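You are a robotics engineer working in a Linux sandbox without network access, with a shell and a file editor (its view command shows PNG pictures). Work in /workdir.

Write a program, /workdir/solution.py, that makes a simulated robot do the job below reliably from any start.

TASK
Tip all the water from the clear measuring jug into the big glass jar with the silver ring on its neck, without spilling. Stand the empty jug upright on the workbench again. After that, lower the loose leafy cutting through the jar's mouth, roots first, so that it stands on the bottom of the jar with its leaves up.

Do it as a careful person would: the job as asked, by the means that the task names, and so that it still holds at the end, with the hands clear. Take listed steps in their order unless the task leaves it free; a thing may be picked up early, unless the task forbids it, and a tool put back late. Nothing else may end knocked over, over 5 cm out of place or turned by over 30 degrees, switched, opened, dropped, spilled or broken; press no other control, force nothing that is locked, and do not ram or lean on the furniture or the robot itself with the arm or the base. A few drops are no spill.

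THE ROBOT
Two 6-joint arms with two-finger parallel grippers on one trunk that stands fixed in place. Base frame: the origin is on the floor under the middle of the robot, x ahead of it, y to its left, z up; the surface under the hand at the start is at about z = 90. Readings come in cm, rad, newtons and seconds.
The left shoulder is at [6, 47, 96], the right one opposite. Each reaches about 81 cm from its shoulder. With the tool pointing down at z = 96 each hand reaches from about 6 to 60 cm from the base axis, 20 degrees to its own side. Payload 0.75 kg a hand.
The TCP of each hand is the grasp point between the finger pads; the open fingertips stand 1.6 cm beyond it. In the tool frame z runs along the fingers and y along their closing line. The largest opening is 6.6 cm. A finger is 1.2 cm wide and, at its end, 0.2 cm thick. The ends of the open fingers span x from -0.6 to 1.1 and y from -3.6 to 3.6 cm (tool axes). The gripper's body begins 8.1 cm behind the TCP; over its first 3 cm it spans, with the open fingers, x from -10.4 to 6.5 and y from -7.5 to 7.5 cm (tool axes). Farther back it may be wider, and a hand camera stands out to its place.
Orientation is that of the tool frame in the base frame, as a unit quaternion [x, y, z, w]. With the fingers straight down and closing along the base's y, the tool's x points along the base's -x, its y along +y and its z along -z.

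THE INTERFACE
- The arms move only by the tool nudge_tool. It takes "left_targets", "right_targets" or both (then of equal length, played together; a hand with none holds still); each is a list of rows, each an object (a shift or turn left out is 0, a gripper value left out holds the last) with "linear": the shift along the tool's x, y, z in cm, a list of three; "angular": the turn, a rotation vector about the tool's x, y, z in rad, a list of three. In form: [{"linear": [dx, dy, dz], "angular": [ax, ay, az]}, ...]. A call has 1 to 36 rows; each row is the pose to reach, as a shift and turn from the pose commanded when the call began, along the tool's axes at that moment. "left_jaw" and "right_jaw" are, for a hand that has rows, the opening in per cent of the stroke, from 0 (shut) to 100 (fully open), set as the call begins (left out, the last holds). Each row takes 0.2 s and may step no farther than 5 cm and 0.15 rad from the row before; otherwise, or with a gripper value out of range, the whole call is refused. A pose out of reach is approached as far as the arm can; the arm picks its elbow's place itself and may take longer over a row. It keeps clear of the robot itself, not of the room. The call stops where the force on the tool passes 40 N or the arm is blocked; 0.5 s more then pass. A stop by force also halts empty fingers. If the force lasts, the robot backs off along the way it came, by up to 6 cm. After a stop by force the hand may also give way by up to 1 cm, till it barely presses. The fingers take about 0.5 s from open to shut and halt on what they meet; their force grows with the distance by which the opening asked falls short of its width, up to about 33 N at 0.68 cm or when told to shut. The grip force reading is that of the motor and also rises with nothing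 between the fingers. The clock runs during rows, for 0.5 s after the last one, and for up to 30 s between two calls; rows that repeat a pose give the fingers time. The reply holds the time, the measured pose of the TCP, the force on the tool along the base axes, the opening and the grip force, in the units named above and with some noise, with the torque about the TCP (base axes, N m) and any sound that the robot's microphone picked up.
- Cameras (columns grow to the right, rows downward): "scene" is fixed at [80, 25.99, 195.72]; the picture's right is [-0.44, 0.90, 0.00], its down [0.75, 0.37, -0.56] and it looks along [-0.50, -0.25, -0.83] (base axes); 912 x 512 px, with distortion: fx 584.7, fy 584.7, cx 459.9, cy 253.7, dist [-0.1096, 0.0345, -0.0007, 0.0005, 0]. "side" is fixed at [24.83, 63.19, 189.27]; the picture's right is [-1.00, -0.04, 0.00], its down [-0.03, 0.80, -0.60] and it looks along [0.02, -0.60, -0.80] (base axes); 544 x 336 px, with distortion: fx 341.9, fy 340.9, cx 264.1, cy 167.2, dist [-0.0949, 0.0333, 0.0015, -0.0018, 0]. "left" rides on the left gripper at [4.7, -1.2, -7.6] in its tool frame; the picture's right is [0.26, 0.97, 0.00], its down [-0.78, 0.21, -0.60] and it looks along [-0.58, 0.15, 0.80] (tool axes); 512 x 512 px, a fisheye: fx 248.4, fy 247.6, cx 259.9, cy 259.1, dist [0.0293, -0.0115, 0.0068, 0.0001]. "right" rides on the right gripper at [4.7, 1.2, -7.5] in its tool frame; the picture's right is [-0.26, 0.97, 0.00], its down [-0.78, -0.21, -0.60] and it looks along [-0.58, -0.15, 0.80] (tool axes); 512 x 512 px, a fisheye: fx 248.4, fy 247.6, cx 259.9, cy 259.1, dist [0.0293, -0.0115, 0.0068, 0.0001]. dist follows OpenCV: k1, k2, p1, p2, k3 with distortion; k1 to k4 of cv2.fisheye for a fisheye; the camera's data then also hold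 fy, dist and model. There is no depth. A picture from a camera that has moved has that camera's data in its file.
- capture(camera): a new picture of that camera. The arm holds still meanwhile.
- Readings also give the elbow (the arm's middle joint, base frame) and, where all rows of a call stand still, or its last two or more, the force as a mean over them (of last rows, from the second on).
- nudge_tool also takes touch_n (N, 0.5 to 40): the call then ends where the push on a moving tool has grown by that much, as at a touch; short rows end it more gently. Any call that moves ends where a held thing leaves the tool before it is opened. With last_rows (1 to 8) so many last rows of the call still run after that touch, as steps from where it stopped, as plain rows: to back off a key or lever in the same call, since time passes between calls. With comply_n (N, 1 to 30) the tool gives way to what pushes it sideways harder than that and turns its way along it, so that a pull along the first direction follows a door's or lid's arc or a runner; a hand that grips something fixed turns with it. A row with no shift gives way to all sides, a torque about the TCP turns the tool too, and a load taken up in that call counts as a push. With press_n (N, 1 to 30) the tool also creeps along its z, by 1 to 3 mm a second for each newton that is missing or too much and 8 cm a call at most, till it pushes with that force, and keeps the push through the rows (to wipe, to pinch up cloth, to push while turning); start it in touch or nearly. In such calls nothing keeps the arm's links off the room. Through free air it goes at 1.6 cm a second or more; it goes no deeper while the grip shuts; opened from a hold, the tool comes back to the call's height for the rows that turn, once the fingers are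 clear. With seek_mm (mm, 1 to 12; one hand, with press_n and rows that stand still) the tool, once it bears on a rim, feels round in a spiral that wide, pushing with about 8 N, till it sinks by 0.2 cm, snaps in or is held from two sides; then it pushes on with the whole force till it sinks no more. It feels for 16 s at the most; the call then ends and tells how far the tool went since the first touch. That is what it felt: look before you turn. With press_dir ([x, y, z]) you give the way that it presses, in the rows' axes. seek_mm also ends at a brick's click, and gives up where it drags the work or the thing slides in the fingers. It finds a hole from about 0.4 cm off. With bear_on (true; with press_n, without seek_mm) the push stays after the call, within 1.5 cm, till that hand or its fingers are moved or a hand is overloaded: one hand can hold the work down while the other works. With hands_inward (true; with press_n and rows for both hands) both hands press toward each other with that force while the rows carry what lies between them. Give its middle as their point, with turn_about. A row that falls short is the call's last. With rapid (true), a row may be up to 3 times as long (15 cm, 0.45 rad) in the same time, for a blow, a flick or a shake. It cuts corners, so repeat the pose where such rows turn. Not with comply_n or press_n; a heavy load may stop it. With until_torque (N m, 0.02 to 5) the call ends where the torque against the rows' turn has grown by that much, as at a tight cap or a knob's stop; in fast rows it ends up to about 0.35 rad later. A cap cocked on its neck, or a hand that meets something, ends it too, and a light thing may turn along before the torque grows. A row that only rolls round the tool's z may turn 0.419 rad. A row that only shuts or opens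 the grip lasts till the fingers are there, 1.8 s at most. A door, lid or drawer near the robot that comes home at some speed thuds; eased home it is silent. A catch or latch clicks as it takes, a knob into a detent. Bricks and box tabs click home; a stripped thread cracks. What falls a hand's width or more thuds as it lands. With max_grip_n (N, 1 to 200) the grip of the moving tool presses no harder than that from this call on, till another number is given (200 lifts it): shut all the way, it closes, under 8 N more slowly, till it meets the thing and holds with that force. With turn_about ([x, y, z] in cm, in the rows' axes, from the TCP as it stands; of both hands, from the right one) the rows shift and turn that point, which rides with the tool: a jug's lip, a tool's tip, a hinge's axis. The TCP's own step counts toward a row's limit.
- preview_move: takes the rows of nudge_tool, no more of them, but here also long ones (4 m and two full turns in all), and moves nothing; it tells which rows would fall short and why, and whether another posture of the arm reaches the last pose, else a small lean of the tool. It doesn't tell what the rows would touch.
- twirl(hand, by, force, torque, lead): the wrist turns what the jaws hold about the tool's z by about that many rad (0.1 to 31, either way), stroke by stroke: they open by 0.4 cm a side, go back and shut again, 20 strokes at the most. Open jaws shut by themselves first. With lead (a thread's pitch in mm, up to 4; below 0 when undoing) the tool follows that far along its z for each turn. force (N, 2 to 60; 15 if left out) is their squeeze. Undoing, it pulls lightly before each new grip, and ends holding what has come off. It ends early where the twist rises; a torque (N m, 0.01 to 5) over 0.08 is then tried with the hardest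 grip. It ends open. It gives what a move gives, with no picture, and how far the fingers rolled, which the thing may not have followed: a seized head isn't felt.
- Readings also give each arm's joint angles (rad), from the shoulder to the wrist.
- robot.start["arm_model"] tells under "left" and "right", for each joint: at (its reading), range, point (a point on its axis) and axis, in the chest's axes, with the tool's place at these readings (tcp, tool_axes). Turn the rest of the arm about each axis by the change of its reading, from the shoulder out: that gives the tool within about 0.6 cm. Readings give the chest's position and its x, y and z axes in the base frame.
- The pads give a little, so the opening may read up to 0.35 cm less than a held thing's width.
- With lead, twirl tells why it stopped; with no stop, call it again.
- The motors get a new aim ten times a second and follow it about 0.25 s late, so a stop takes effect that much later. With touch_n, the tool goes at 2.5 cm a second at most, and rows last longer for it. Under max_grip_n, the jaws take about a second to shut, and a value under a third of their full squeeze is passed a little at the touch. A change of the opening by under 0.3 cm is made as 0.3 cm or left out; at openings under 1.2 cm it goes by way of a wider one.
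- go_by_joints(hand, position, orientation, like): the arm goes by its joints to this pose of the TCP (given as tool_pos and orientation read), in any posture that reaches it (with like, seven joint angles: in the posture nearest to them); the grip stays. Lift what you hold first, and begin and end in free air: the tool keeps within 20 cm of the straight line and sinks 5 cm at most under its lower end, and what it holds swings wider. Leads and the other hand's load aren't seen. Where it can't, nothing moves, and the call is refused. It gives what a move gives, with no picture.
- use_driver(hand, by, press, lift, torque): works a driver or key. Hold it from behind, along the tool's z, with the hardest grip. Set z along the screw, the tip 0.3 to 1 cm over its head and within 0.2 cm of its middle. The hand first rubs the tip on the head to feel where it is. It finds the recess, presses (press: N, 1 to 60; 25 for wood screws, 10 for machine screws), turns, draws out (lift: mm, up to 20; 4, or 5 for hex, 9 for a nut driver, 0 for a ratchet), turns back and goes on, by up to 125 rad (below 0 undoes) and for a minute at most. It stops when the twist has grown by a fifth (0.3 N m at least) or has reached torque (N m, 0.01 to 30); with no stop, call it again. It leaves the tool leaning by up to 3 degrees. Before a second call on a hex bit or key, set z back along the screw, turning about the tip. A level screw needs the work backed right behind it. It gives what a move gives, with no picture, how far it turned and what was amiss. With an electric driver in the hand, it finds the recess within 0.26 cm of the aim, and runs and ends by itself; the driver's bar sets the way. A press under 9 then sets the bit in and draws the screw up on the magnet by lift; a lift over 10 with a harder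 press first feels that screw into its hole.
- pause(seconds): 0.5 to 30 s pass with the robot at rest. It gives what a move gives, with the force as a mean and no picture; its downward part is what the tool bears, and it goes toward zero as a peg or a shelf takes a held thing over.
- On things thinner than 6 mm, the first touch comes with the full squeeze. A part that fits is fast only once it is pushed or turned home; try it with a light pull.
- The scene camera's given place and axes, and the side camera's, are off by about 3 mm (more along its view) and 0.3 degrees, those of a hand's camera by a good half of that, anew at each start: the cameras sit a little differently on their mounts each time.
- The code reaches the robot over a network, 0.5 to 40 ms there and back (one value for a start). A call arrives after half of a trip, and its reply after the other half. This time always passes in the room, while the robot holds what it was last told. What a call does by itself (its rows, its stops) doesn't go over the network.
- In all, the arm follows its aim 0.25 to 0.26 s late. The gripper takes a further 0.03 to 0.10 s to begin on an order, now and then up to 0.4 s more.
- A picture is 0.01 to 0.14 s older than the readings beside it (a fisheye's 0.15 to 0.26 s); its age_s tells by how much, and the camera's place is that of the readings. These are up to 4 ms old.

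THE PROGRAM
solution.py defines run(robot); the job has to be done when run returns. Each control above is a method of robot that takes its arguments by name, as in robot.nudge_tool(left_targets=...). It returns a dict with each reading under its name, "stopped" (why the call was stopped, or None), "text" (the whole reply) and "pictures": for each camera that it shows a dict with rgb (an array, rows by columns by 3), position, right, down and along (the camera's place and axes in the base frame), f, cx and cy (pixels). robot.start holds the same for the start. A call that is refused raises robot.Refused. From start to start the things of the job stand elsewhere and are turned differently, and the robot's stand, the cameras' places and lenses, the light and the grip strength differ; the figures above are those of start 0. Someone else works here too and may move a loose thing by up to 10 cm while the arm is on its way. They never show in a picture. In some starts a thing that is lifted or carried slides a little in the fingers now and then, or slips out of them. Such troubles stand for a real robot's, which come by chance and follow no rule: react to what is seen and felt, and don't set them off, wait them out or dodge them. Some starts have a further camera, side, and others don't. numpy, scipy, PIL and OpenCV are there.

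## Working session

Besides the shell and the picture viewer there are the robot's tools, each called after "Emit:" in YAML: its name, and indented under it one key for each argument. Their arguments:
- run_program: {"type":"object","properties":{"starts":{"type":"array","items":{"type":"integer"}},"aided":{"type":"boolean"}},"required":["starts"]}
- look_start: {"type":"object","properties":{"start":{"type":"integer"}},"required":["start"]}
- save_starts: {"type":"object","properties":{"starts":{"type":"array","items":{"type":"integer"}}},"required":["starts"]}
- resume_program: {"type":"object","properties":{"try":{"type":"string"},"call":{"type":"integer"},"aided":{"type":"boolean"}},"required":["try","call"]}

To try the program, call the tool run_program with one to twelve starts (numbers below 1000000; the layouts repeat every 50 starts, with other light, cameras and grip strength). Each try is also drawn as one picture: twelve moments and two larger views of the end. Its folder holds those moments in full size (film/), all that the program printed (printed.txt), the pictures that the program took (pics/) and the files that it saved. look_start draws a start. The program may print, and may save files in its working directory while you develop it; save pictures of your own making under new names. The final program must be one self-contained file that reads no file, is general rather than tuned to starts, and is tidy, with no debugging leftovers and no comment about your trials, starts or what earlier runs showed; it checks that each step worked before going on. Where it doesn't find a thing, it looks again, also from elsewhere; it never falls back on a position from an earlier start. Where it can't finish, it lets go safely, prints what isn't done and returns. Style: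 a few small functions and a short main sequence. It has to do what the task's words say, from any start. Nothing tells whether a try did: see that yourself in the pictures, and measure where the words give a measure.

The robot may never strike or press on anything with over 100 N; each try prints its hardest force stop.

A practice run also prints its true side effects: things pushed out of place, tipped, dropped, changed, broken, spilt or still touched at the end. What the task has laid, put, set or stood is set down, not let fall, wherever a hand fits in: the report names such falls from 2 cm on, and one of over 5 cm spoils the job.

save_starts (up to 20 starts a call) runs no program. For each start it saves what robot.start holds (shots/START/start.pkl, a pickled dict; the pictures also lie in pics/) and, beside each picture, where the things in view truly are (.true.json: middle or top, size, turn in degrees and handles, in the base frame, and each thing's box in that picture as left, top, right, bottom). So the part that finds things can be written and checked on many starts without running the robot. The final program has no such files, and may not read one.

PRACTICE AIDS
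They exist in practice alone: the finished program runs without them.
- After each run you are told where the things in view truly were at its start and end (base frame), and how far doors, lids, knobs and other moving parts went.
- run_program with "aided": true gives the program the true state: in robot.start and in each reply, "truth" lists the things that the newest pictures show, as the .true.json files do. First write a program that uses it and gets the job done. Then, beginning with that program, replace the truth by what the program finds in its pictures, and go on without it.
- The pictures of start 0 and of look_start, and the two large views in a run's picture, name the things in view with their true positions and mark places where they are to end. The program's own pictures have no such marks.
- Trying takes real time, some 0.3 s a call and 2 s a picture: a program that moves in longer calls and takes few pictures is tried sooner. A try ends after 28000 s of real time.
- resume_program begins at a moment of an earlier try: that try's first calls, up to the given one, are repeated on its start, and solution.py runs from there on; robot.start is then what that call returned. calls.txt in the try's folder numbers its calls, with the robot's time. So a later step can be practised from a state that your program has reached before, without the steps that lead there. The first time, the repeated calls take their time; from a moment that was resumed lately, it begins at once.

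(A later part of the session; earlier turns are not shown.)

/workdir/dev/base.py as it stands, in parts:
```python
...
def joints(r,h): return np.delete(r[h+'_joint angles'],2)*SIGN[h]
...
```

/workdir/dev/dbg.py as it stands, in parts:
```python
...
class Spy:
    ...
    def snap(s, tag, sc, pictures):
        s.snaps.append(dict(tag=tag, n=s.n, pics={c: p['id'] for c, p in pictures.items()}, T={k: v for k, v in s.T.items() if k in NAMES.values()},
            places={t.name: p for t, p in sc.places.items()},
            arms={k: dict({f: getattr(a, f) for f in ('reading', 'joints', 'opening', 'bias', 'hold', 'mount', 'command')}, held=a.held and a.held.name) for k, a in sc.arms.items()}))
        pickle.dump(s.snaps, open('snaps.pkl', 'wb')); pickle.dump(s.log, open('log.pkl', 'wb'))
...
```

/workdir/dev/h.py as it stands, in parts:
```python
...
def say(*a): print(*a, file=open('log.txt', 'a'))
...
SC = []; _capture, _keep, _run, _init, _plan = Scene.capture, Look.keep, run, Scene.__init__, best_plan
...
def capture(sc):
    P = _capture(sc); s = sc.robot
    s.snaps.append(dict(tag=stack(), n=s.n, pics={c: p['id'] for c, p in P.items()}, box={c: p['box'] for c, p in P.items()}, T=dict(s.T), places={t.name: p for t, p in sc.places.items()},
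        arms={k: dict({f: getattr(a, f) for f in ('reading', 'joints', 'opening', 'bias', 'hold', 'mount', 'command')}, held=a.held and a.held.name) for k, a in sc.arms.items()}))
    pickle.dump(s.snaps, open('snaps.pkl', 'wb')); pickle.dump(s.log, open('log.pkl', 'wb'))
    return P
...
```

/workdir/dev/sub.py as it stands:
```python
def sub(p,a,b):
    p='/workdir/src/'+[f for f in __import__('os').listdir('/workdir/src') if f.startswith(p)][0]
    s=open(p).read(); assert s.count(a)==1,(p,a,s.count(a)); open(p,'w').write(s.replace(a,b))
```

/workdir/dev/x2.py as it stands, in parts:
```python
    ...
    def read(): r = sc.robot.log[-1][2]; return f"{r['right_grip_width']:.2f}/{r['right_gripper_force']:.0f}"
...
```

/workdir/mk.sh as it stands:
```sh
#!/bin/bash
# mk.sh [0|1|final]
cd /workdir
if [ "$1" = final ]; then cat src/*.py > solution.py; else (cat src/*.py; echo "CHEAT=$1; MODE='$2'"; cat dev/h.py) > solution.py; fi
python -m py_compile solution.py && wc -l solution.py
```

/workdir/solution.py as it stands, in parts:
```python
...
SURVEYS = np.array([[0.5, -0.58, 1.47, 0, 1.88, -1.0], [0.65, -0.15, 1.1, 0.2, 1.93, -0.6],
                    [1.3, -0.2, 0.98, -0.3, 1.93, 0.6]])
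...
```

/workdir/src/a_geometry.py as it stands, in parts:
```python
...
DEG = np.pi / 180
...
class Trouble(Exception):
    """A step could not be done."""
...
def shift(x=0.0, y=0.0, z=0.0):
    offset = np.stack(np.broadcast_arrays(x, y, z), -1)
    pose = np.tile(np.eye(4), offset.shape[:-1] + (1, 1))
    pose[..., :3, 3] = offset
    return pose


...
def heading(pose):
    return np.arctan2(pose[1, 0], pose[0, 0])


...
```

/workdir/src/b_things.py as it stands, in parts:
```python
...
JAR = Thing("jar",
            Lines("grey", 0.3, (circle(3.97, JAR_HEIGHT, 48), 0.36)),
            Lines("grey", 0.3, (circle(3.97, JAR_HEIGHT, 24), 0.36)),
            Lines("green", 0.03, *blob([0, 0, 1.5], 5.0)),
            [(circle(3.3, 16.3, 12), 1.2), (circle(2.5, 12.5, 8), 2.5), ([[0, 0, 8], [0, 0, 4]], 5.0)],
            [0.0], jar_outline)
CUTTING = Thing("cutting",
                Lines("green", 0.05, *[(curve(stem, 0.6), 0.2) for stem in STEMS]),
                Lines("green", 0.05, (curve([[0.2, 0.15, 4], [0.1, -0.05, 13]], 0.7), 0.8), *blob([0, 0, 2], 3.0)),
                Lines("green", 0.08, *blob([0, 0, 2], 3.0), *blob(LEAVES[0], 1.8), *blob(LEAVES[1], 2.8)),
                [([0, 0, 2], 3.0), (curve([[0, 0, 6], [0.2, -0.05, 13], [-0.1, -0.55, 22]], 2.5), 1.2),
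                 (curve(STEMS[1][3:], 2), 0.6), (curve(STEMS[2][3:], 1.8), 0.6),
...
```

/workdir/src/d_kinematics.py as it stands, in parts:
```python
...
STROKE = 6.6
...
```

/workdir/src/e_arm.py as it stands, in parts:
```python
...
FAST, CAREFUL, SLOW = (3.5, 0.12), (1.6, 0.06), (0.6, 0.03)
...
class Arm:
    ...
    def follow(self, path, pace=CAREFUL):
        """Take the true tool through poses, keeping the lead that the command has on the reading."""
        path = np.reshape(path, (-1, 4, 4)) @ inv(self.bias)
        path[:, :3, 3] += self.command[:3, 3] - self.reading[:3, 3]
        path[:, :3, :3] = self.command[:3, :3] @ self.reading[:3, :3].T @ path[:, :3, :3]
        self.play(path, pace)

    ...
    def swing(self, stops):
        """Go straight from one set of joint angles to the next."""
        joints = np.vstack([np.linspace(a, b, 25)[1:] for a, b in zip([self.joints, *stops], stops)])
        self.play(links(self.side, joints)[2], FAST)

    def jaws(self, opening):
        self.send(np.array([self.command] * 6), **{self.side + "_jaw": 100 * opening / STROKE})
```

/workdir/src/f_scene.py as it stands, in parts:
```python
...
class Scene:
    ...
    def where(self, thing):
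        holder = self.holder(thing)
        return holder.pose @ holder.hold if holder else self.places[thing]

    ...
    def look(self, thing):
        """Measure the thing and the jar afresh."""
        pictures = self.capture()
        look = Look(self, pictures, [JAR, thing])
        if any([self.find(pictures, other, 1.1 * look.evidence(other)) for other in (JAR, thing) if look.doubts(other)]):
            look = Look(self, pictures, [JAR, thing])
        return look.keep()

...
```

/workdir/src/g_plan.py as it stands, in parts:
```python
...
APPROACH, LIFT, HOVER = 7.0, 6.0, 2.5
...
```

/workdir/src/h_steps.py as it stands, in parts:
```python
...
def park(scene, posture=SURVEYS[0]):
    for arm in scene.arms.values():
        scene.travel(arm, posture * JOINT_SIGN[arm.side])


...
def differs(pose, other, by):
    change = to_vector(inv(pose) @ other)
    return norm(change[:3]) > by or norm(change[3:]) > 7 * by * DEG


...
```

```bash
cd /workdir && sed -n '12,26p;38,46p;58,69p' runs/040_start126/log.txt | cut -c1-250; cat > dev/t126.py <<'E'
exec(open('/workdir/dev/snap.py').read())
L=pickle.load(open('runs/040_start126/log.pkl','rb'))
for lo,hi in ((100,120),(198,214)):
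  for i in range(lo,hi):
    k,arg,r=L[i]
    if k=='capture' : continue
    print(i+1,k,len(arg.get('right_targets',[])),r['right_tool_pos'],r['right_ft_force'],r['right_moment'],np.round(np.delete(r['right_joint angles'],2),2),(r.get('stopped') or '')[:20])
  print()
E
python dev/t126.py
```

```text
  plan jug 0.23 ('right', array([9.5, 0.6, 9.7]), 25, 134)
6 n62 t117 pour>fetch>grip jar/s:1.00*1.0 jar/l:0.00*0.2 jug/s:0.95*1.0 jug/l:0.79*0.8 jug/r:0.86*0.6 ev 2.7 | err [-0.53 -0.07  0.01  0.5 ] jar [ 0.52 -0.18] b [-0.1  0.  -0.   0.  -0.2  3.8] [ 0.4  0.2  0.3 -1.3  2.4 -2. ]
7 n67 t123 pour>fetch>grip jar/s:1.00*1.0 jar/l:0.00*0.1 jug/s:0.92*1.0 jug/l:0.82*0.8 jug/r:0.83*0.5 ev 2.6 | err [-0.51 -0.02  0.01  0.62] jar [ 0.52 -0.23] b [-0.1  0.  -0.   0.  -0.2  3.7] [ 0.5  0.2  0.3 -1.7  2.8 -2.7]
8 n72 t129 pour>fetch>grip jar/s:1.00*1.0 jar/l:0.00*0.2 jug/s:0.88*1.0 jug/l:0.80*0.8 jug/r:0.82*0.5 ev 2.5 | err [-0.48 -0.02  0.    0.24] jar [ 0.47 -0.24] b [-0.1  0.  -0.   0.1 -0.2  3.8] [ 0.5  0.3  0.3 -1.9  2.9 -2.9]
9 n78 t136 pour>fetch>grip jar/s:1.00*1.0 jar/l:0.00*0.1 jug/s:0.86*1.0 jug/l:0.82*0.8 jug/r:0.79*0.4 ev 2.6 | err [-0.49  0.   -0.01  0.69] jar [ 0.52 -0.23] b [-0.1  0.  -0.   0.1 -0.3  3.6] [ 0.4  0.2  0.3 -1.7  2.3 -3.7]
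10 n86 t146 pour>fetch jar/s:1.00*1.0 jar/l:0.00*0.1 jug/s:0.89*1.0 jug/l:0.78*0.6 jug/r:0.66*0.3 ev 2.1 | tilt 5 true [-1.72 20.09 17.54] err [ 0.02  0.01 -0.15] was [-0.8   0.6   1.44] rot [-1. -0. -1.] w 0.88 b [ 0.5 -0.1  0.5 -0.6  2.4 -1.4]
  plan jug 0.38 ('right', array([9.53, 0.34, 9.68]), 26, 132)
11 n93 t160 pour>fetch jar/s:1.00*1.0 jar/l:1.00*1.0 jug/s:0.88*0.6 jug/l:0.74*0.8 jug/r:0.85*0.3 ev 1.9 | tilt 5 true [-1.81 20.   18.34] err [ 0.01 -0.18 -0.22] was [ 0.02 -0.17 -0.09] rot [-1. -0. -1.] w 0.88 b [ 0.6 -0.   0.5 -0.6  2.3 -1.5]
12 n98 t164 pour>fetch jar/s:1.00*1.0 jar/l:1.00*1.0 jug/s:0.85*0.5 jug/l:0.70*0.8 jug/r:0.74*0.3 ev 1.3 | tilt 4 true [-3.75 13.51 20.93] err [-0.08 -0.6  -0.62] was [-0.07 -0.44 -0.79] rot [-2. -1. -1.] w 0.9 b [ 0.3  0.1  0.4 -0.   1.4 -1.8]
13 n103 t169 pour>fetch jar/s:1.00*1.0 jar/l:0.98*1.0 jar/r:0.00*0.2 jug/s:0.85*0.5 jug/l:0.75*0.8 jug/r:0.74*0.3 ev 1.5 | tilt 10 true [-6.43  5.81 24.71] err [-0.13 -0.35 -0.57] was [ 0.    0.02 -1.16] rot [-1. -1. -1.] w 0.9 b [-0.1  0.1  0.3  0.3
14 n110 t176 pour jar/s:1.00*1.0 jar/l:1.00*1.0 jar/r:0.02*0.2 jug/s:0.88*0.6 jug/l:0.76*0.9 jug/r:0.56*0.3 ev 1.7 | tilt 21 true [-3.93  5.51 19.52] err [ 0.01 -0.12 -0.32] was [-0.11 -0.16 -0.3 ] rot [-0.  0. -0.] w 0.9 b [-0.1  0.   0.3  0.7  0.5 
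  !! call 113 nudge_tool pour ['stopped in row 4 (right hand): the force on the tool passed its limit at 40 N (the readings are from after the stop); the commanded pose is now the measured one']
15 n122 t198 let_go>put_back jar/s:1.00*1.0 jar/l:1.00*1.0 jug/s:0.92*0.5 jug/l:0.87*0.7 jug/r:0.67*0.3 ev 2.0 | tilt 4 true [-2.32 20.4  14.48] err [-0.22  0.08  0.05] was [ 0.15 -0.49  0.96] rot [ 1.  1. -0.] w 0.9 b [ 0.6  0.3  0.4 -0.7  2.9 -3.2]
  release jug est z -0.01 true 0.0 tilt 1 Fz [-8.4, -6.5, -6.3, -2.0, -4.8, -6.8, -4.9, -3.7, -1.7, -3.4, 0.5, 3.1, 4.5, -8.0]
16 n150 t236 let_go jar/s:1.00*1.0 jar/l:1.00*1.0 ev 4.0 | err [0.35 0.29 0.   0.08] jar [0.35 0.29] b [ 0.2 -0.4  0.2  0.2  0.3  3.7]
  plan jug 0.36 ('right', array([9.57, 0.3 , 9.46]), 27, 133)
23 n196 t342 pour>fetch jar/s:1.00*1.0 jar/l:1.00*1.0 jug/s:0.87*0.6 jug/l:0.75*0.8 jug/r:0.77*0.3 ev 1.9 | tilt 5 true [-1.87 19.74 18.21] err [ 0.04 -0.09 -0.13] was [ 0.1  -0.27 -0.01] rot [-0. -0. -1.] w 0.86 b [ 0.7  0.1  0.5 -0.5  1.9 -2.1]
24 n201 t348 pour>fetch jar/s:1.00*1.0 jar/l:1.00*1.0 jug/s:0.88*0.5 jug/l:0.76*0.9 jug/r:0.74*0.3 ev 1.6 | tilt 4 true [-3.71 13.69 20.56] err [-0.08 -0.55 -0.37] was [-0.12 -0.36 -0.74] rot [-2.  0. -1.] w 0.86 b [ 0.6  0.1  0.3  0.4  2.  -3.7]
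25 n206 t354 pour>fetch jar/s:1.00*1.0 jar/l:0.99*1.0 jar/r:0.00*0.2 jug/s:0.73*0.5 jug/l:0.69*0.8 jug/r:0.68*0.3 ev 1.5 | tilt 12 true [-6.47  5.75 24.59] err [-0.36 -0.45 -0.54] was [-0.19  0.04 -0.85] rot [-3. -0. -1.] w 0.86 b [ 0.   0.1  0.2  0.
  !! call 209 nudge_tool pour ['stopped in row 6 (right hand): the force on the tool passed its limit at 40 N (the readings are from after the stop); the commanded pose is now the measured one']
26 n217 t375 let_go>put_back jar/s:1.00*1.0 jar/l:0.98*1.0 jug/s:0.90*0.5 jug/l:0.82*0.7 jug/r:0.74*0.3 ev 2.1 | tilt 4 true [-2.55 20.49 15.64] err [-0.1  -0.06 -0.18] was [ 0.16 -0.76  0.72] rot [ 0. -0. -1.] w 0.86 b [ 0.6  0.3  0.4 -0.4  2.4 -2.6
  release jug est z 0.46 true 0.4000000000000057 tilt 1 Fz [-5.5, -6.7, -4.5, -2.5, -2.2, -0.3, -0.6, -4.8, -3.9, -3.5, -2.6, 3.7, 2.6, -5.1]
  !! moved 236 measuring jug [44.5, 16.0, 97.8] -177.0 -> [44.4, 16.1, 97.2] -177.0 tilt 0
27 n247 t416 let_go jar/s:1.00*1.0 jar/l:1.00*1.0 ev 4.0 | err [0.38 0.16 0.   0.29] jar [0.38 0.16] b [ 0.3 -0.4  0.1  0.2  0.2  3.9]
  plan jug 0.4 ('right', array([9.61, 0.36, 9.81]), 6, 157)
34 n295 t528 pour>fetch jar/s:1.00*1.0 jar/l:1.00*1.0 jug/s:0.84*1.0 jug/l:0.93*0.6 jug/r:0.86*0.2 ev 2.6 | tilt 2 true [-2.74 19.53 20.79] err [-0.02 -0.02 -0.09] was [-0.03  0.03  0.12] rot [-0.  0. -1.] w 0.63 b [ 0.7  0.8  0.3 -3.4  2.5 -2.7]
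35 n300 t532 pour>fetch jar/s:1.00*1.0 jar/l:1.00*1.0 jug/s:0.75*0.8 jug/l:0.85*0.7 jug/r:0.88*0.2 ev 1.9 | tilt 5 true [-6.62 12.04 21.69] err [-0.11 -0.4  -0.35] was [-0.01 -0.12 -0.54] rot [-1. -0. -1.] w 0.63 b [ 0.6  0.9  0.3 -3.3  1.9 -2.6]
36 n305 t537 pour>fetch jar/s:1.00*1.0 jar/l:1.00*1.0 jar/r:0.00*0.2 jug/s:0.73*0.5 jug/l:0.65*0.7 jug/r:0.84*0.2 ev 1.2 | tilt 9 true [-8.3   3.29 22.22] err [-0.07 -0.3  -0.44] was [-0.03 -0.03 -0.69] rot [-1. -0. -1.] w 0.63 b [ 0.4  0.9  0.2 -3. 
37 n312 t544 pour jar/s:1.00*1.0 jar/l:1.00*1.0 jar/r:0.11*0.4 jug/s:0.65*0.6 jug/l:0.60*0.7 jug/r:0.70*0.2 ev 1.1 | tilt 21 true [-5.79  2.66 21.49] err [-0.03 -0.15 -0.33] was [-0.05 -0.03 -0.09] rot [ 1. -0. -1.] w 0.63 b [ 0.5  0.8  0.3 -3.2  1.8
38 n319 t551 pour jar/s:1.00*1.0 jar/l:0.96*1.0 jar/r:0.18*0.4 jug/s:0.66*0.7 jug/l:0.68*0.7 jug/r:0.80*0.2 ev 1.5 | tilt 34 true [-3.52  1.66 21.78] err [-0.19 -0.26 -0.32] was [-0.16 -0.08  0.25] rot [ 3.  0. -1.] w 0.63 b [ 0.9  0.5  0.1 -2.6  3.3
39 n326 t559 pour jar/s:1.00*1.0 jar/l:0.97*1.0 jar/r:0.22*0.5 jug/s:0.58*0.8 jug/l:0.65*0.8 jug/r:0.83*0.2 ev 1.0 | tilt 45 true [-1.4   1.12 21.59] err [-0.34 -0.8  -0.23] was [-0.5  -0.1  -0.11] rot [-2. -1. -2.] w 0.63 b [ 0.7  0.2  0.1 -1.3  2.2
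40 n333 t568 pour jar/s:0.96*1.0 jar/l:0.92*1.0 jar/r:0.56*0.4 jug/s:0.66*0.8 jug/l:0.51*0.8 jug/r:0.77*0.2 ev 1.1 | tilt 55 true [-0.78  0.77 20.83] err [-0.23 -0.22 -0.18] was [-0.27 -0.23  0.13] rot [ 2. -0. -1.] w 0.63 b [ 0.9 -0.1  0.2 -0.4  3.3
41 n346 t600 pour jar/s:0.95*1.0 jar/l:0.94*1.0 jar/r:0.00*0.1 jug/s:0.63*0.9 jug/l:0.50*0.9 jug/r:0.92*0.2 ev 1.4 | tilt 102 true [-0.19  0.65 19.53] err [-0.14 -0.17 -0.15] was [-1.13  0.09  0.95] rot [ 0. -0.  0.] w 0.63 b [ 0.3 -1.1  0.3  2.1  1.
41 n346 t600 pour jar/s:0.93*1.0 jar/l:0.94*1.0 jar/r:0.00*0.2 jug/s:0.54*0.9 jug/l:0.61*0.9 jug/r:0.86*0.2 ev 1.3 | tilt 102 true [-0.18  0.68 19.53] err [-0.09 -0.47  0.01] was [-0.13 -0.25 -0.13] rot [-1.  0. -1.] w 0.63 b [ 0.3 -1.   0.3  2.5  1.
42 n358 t635 stand_jug>put_back jar/s:1.00*1.0 jar/l:1.00*1.0 jug/s:0.84*1.0 jug/l:0.92*0.7 jug/r:0.88*0.2 ev 2.6 | tilt 2 true [-4.1  21.55 16.07] err [-0.06  0.3   0.15] was [ 1.64 -1.27  1.19] rot [1. 1. 0.] w 0.63 b [ 0.9  0.6  0.4 -2.8  2.6 -3.2
  release jug est z -0.10 true 0.0 tilt 1 Fz [-9.5, -5.1, -5.3, -4.6, -1.8, -1.6, 0.5, 0.4, 2.8, 1.8, 1.4, 2.8, 2.2, -0.3]
104 nudge_tool 5 [38.39, 14.99, 110.92] [-12.7, -29.1, -12.7] [0.36, -0.03, 0.07] [ 1.17  0.67  0.76 -0.45  0.7   0.76] 
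105 nudge_tool 4 [39.48, 14.58, 110.89] [-0.8, 1.5, -2.1] [-0.21, 0.29, -0.19] [ 1.14  0.67  0.75 -0.37  0.7   0.74] 
106 nudge_tool 5 [40.02, 14.33, 110.95] [9.0, 20.9, -0.8] [-0.19, 0.25, -0.15] [ 1.12  0.67  0.75 -0.29  0.69  0.72] 
107 pause 0 [40.03, 14.33, 111.02] [3.3, 10.1, -6.3] [0.03, 0.11, -0.05] [ 1.12  0.67  0.75 -0.29  0.69  0.72] 
111 nudge_tool 7 [40.69, 13.19, 114.53] [-0.9, 2.9, -12.1] [0.44, -0.1, 0.02] [ 1.09  0.62  0.74 -0.21  0.67  0.72] 
112 nudge_tool 5 [41.37, 12.16, 116.35] [-0.1, 2.0, -10.9] [0.25, -0.07, -0.01] [ 1.05  0.59  0.74 -0.1   0.67  0.68] 
113 nudge_tool 4 [41.77, 11.49, 117.47] [-4.3, -9.2, -5.8] [0.29, 0.08, 0.04] [ 1.03  0.57  0.75 -0.05  0.67  0.68] stopped in row 4 (ri
114 nudge_tool 14 [38.69, 14.9, 111.08] [-5.7, -20.3, -7.7] [0.34, 0.22, 0.13] [ 1.16  0.66  0.77 -0.44  0.68  0.79] 
115 nudge_tool 17 [36.6, 16.62, 104.62] [3.9, 12.2, -7.0] [0.37, 0.08, 0.01] [ 1.13  0.68  0.92 -0.07  0.5   0.2 ] 
116 nudge_tool 18 [36.23, 15.06, 108.91] [-17.6, -23.0, -9.4] [0.15, 0.07, -0.27] [ 0.99  0.63  0.93  0.78  0.65 -0.87] 
117 nudge_tool 7 [37.45, 15.22, 105.83] [-19.2, -24.8, -7.1] [0.06, 0.02, -0.34] [ 0.94  0.74  0.84  0.94  0.78 -1.01] 
118 nudge_tool 8 [37.23, 15.11, 101.05] [12.6, 16.5, 1.5] [-0.21, 0.46, 0.29] [ 0.96  0.74  0.95  0.92  0.7  -1.13] 
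119 pause 0 [37.22, 15.11, 101.03] [12.8, 14.3, 0.9] [-0.18, 0.4, 0.29] [ 0.96  0.74  0.95  0.92  0.7  -1.14] 

202 nudge_tool 17 [37.64, 14.64, 112.71] [-8.7, -30.3, -12.7] [0.47, 0.14, 0.24] [ 1.2   0.62  0.82 -0.61  0.66  0.85] 
203 pause 0 [37.64, 14.65, 112.73] [-8.5, -27.8, -10.5] [0.48, 0.14, 0.24] [ 1.2   0.62  0.82 -0.61  0.66  0.85] 
207 nudge_tool 9 [38.24, 14.96, 110.83] [-13.3, -31.6, -13.2] [0.49, -0.1, 0.1] [ 1.16  0.67  0.74 -0.39  0.72  0.7 ] 
208 nudge_tool 6 [39.32, 14.37, 110.56] [-6.5, -14.4, -12.0] [0.2, 0.07, -0.03] [ 1.13  0.67  0.74 -0.3   0.72  0.67] 
209 nudge_tool 8 [39.68, 14.29, 110.3] [5.7, 12.2, 6.5] [-0.18, 0.39, -0.1] [ 1.12  0.67  0.76 -0.27  0.7   0.68] stopped in row 6 (ri
210 nudge_tool 19 [36.77, 16.23, 105.12] [11.8, 31.2, 1.3] [-0.25, 0.34, -0.08] [ 1.14  0.67  0.92 -0.15  0.53  0.27] 
211 nudge_tool 18 [35.99, 15.2, 109.09] [-10.4, -13.2, -5.8] [0.19, 0.07, -0.3] [ 1.01  0.61  0.94  0.71  0.61 -0.79] 
212 nudge_tool 10 [37.28, 15.18, 105.5] [-19.7, -24.3, -7.9] [0.08, 0.08, -0.32] [ 0.94  0.74  0.84  0.93  0.78 -1.02] 
213 nudge_tool 7 [37.11, 15.24, 101.67] [-5.0, -6.3, -2.5] [0.25, 0.17, -0.27] [ 0.97  0.74  0.92  0.85  0.71 -1.08] 
214 pause 0 [37.09, 15.24, 101.65] [-4.1, -6.6, -2.9] [0.24, 0.16, -0.22] [ 0.97  0.74  0.92  0.85  0.71 -1.08] 
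```

```bash
cd /workdir && cat > dev/st.py <<'E'
import re,glob,numpy as np
for name in ('cut','jug'):
  R=[]
  for f in sorted(glob.glob('runs/0[2-9]*/log.txt')):
    if int(f[5:8])<24: continue
    for l in open(f):
        m=re.search(r'(survey|let_go) .*ev ([\d.]+) \| err \[(.*?)\]',l)
        if not m or f' {name}/' not in l: continue
        e=[float(x) for x in m[3].split()]
        s={c:(float(a),float(b)) for c,a,b in re.findall(name+r'/(\w):(-?[\d.]+)\*([\d.]+)',l)}
        bad=abs(e[3])>10 or np.hypot(*e[:2])>2
        sup=sorted([v[0] for v in s.values()],reverse=True)
        R.append((bad,float(m[2]),sup,m[1],f[5:-8],s))
  good=[r for r in R if not r[0]]
  print(name,len(good),'good; lowest ev',[(r[1],r[3],r[4]) for r in sorted(good,key=lambda r:r[1])[:8]])
  print(' lowest best support',[(r[2],r[3],r[4]) for r in sorted(good,key=lambda r:r[2][0])[:8]])
  for r in R:
    if r[0]: print('  bad',r[1:5])
E
python dev/st.py; echo; grep -h "!! moved" runs/0[2-4]*/log.txt | python -c "
import sys,re,numpy as np
n=0
for l in sys.stdin:
    a,b=[np.array(eval(x)) for x in re.findall(r'\[.*?\]',l)[:2]]
    n+=1
    if np.hypot(*(a-b)[:2])>1.2: print(l.strip())
print(n)"
```

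```text
cut 162 good; lowest ev [(1.3, 'survey', '034_start75'), (1.7, 'survey', '035_start105'), (1.8, 'survey', '040_start125'), (2.2, 'let_go', '024_start64'), (2.2, 'let_go', '035_start105'), (2.3, 'let_go', '024_start55'), (2.4, 'let_go', '032_start66'), (2.5, 'let_go', '024_start58')]
 lowest best support [([0.79, 0.6], 'let_go', '032_start66'), ([0.86, 0.85, 0.75], 'survey', '039_start114'), ([0.87, 0.8, 0.31], 'survey', '035_start105'), ([0.9, 0.89, 0.77], 'survey', '025_start76'), ([0.9, 0.89, 0.58], 'survey', '034_start70'), ([0.91, 0.89, 0.68], 'survey', '034_start70'), ([0.91, 0.91, 0.85], 'survey', '039_start112'), ([0.93, 0.93, 0.77], 'survey', '039_start112')]
  bad (1.4, [0.66, 0.43, 0.01], 'survey', '040_start129')
  bad (1.9, [0.66, 0.57, 0.05], 'survey', '040_start129')
  bad (1.9, [0.64, 0.61, 0.18], 'let_go', '040_start129')
  bad (1.7, [0.73, 0.71, 0.25], 'survey', '040_start129')
  bad (1.7, [0.76, 0.61, 0.12], 'let_go', '040_start129')
  bad (1.7, [0.72, 0.61, 0.23], 'survey', '040_start129')
  bad (1.9, [0.64, 0.61, 0.04], 'let_go', '040_start129')
jug 104 good; lowest ev [(1.4, 'let_go', '040_start129'), (1.7, 'let_go', '032_start66'), (1.9, 'survey', '032_start68'), (1.9, 'let_go', '035_start102'), (2.0, 'let_go', '035_start111'), (2.0, 'let_go', '040_start122'), (2.0, 'let_go', '040_start126'), (2.0, 'let_go', '040_start129')]
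 lowest best support [([0.72, 0.67, 0.58], 'let_go', '038_start32'), ([0.76, 0.66, 0.47], 'let_go', '024_start51'), ([0.76, 0.61, 0.42], 'let_go', '035_start111'), ([0.77, 0.77, 0.72], 'let_go', '035_start108'), ([0.77, 0.68, 0.62], 'survey', '038_start32'), ([0.78, 0.78, 0.77], 'survey', '038_start32'), ([0.79, 0.77, 0.58], 'survey', '024_start51'), ([0.8, 0.74, -0.04], 'survey', '025_start61')]
  bad (2.3, [0.81, 0.7, 0.57], 'survey', '038_start32')

!! moved 261 pothos cutting [40.8, -30.4, 103.9] 128.0 -> [41.8, -29.3, 104.1] 142.0 tilt 3
!! moved 267 pothos cutting [42.1, -28.2, 104.1] 141.0 -> [42.5, -26.1, 104.6] 154.0 tilt 3
!! moved 272 pothos cutting [42.4, -26.1, 104.6] 154.0 -> [42.5, -27.3, 104.5] 154.0 tilt 4
!! moved 278 pothos cutting [42.4, -26.6, 104.6] 154.0 -> [42.1, -23.7, 105.0] 167.0 tilt 6
!! moved 288 pothos cutting [42.0, -23.8, 105.2] 167.0 -> [42.2, -25.2, 105.0] 167.0 tilt 4
!! moved 261 pothos cutting [41.5, 2.3, 104.3] 124.0 -> [43.7, 1.5, 107.4] 123.0 tilt 7
!! moved 262 pothos cutting [43.7, 1.5, 107.4] 123.0 -> [41.5, 1.9, 104.7] 132.0 tilt 5
!! moved 169 pothos cutting [35.5, -23.6, 103.9] 15.0 -> [36.6, -24.1, 104.1] 23.0 tilt 1
!! moved 289 pothos cutting [54.0, 1.4, 104.4] -91.0 -> [52.6, 0.6, 104.3] -69.0 tilt 0
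157
```

```bash
cd /workdir && cp -r src src_v10 && cat dev/sub.py && python - <<'E'
import sys; sys.path.insert(0,'dev')
from sub import sub
sub('h','''    arm = plan.arm
    for distance in 3.7, 2.8, 1.3, -0.3:
        if distance < 0:
            arm.jaws(arm.gape)
        cameras = scene.look(thing).cameras(thing)
        seen = arm.side in cameras or (distance > 3 and cameras)
        if not seen or differs(scene.places[thing], plan.way[0], 2.2):
            raise Trouble(f"the {thing.name} is not where it was")
''','''    arm, unseen = plan.arm, 0
    for distance in 3.7, 2.8, 1.3, -0.3:
        if distance < 0:
            arm.jaws(arm.gape)
        cameras = scene.look(thing).cameras(thing)
        unseen = 0 if arm.side in cameras else unseen + 1
        if not cameras or unseen > 1 or differs(scene.places[thing], plan.way[0], 2.2):
            raise Trouble(f"the {thing.name} is not where it was")
''')
sub('h','''        arm.swing(plan.joints[:1])
''','''        arm.follow(plan.way[0] @ plan.grasp @ shift(z=-APPROACH))
''')
E
cat >> dev/h.py <<'E'
if 'drop' in MODE:
    _carry, _fetch2, DROP = carry, fetch, {}
    def fetch(scene, job):
        DROP.setdefault('n', 0); return _fetch2(scene, job)
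    def carry(arm, poses, pace=CAREFUL):
        poses = np.reshape(poses, (-1, 4, 4))
        if arm.held is CUTTING and 'done' not in DROP and len(poses) > 3 and pace is CAREFUL:
            sc = SC[0]; rng = np.random.default_rng(int(abs(sc.eye[0]) * 1000) + DROP['n']); DROP['n'] += 1
            far = [i for i in range(len(poses)) if norm((poses[i] - sc.places[JAR])[:2, 3]) > 8.5]
            if far and (len(far) < len(poses) or rng.random() < .6):
                i = rng.choice(far); _carry(arm, poses[:i + 1], pace); DROP['done'] = 1
                say('  !! DROP at', sc.where(CUTTING)[:3, 3], heading(sc.where(CUTTING)) / DEG, 'jar', sc.places[JAR][:2, 3]); arm.jaws(STROKE); arm.jaws(STROKE); arm.slipped = True
                if 'look' in MODE:
                    arm.follow(arm.pose @ shift(z=-7)); arm.held = None; del sc.places[CUTTING]
                    for p in SURVEYS: park(sc, p); sc.capture()
                    say('end', [(t['centre'], t['yaw'], t['tilt']) for t in sc.robot.T.values()]); raise KeyboardInterrupt
                raise Trouble('dropped on purpose')
        _carry(arm, poses, pace)
    _run2 = run
    def run(robot):
        try: _run2(robot)
        except KeyboardInterrupt: pass
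E
./mk.sh 0 plant_drop_look
```

```text
def sub(p,a,b):
    p='/workdir/src/'+[f for f in __import__('os').listdir('/workdir/src') if f.startswith(p)][0]
    s=open(p).read(); assert s.count(a)==1,(p,a,s.count(a)); open(p,'w').write(s.replace(a,b))
1359 solution.py
```

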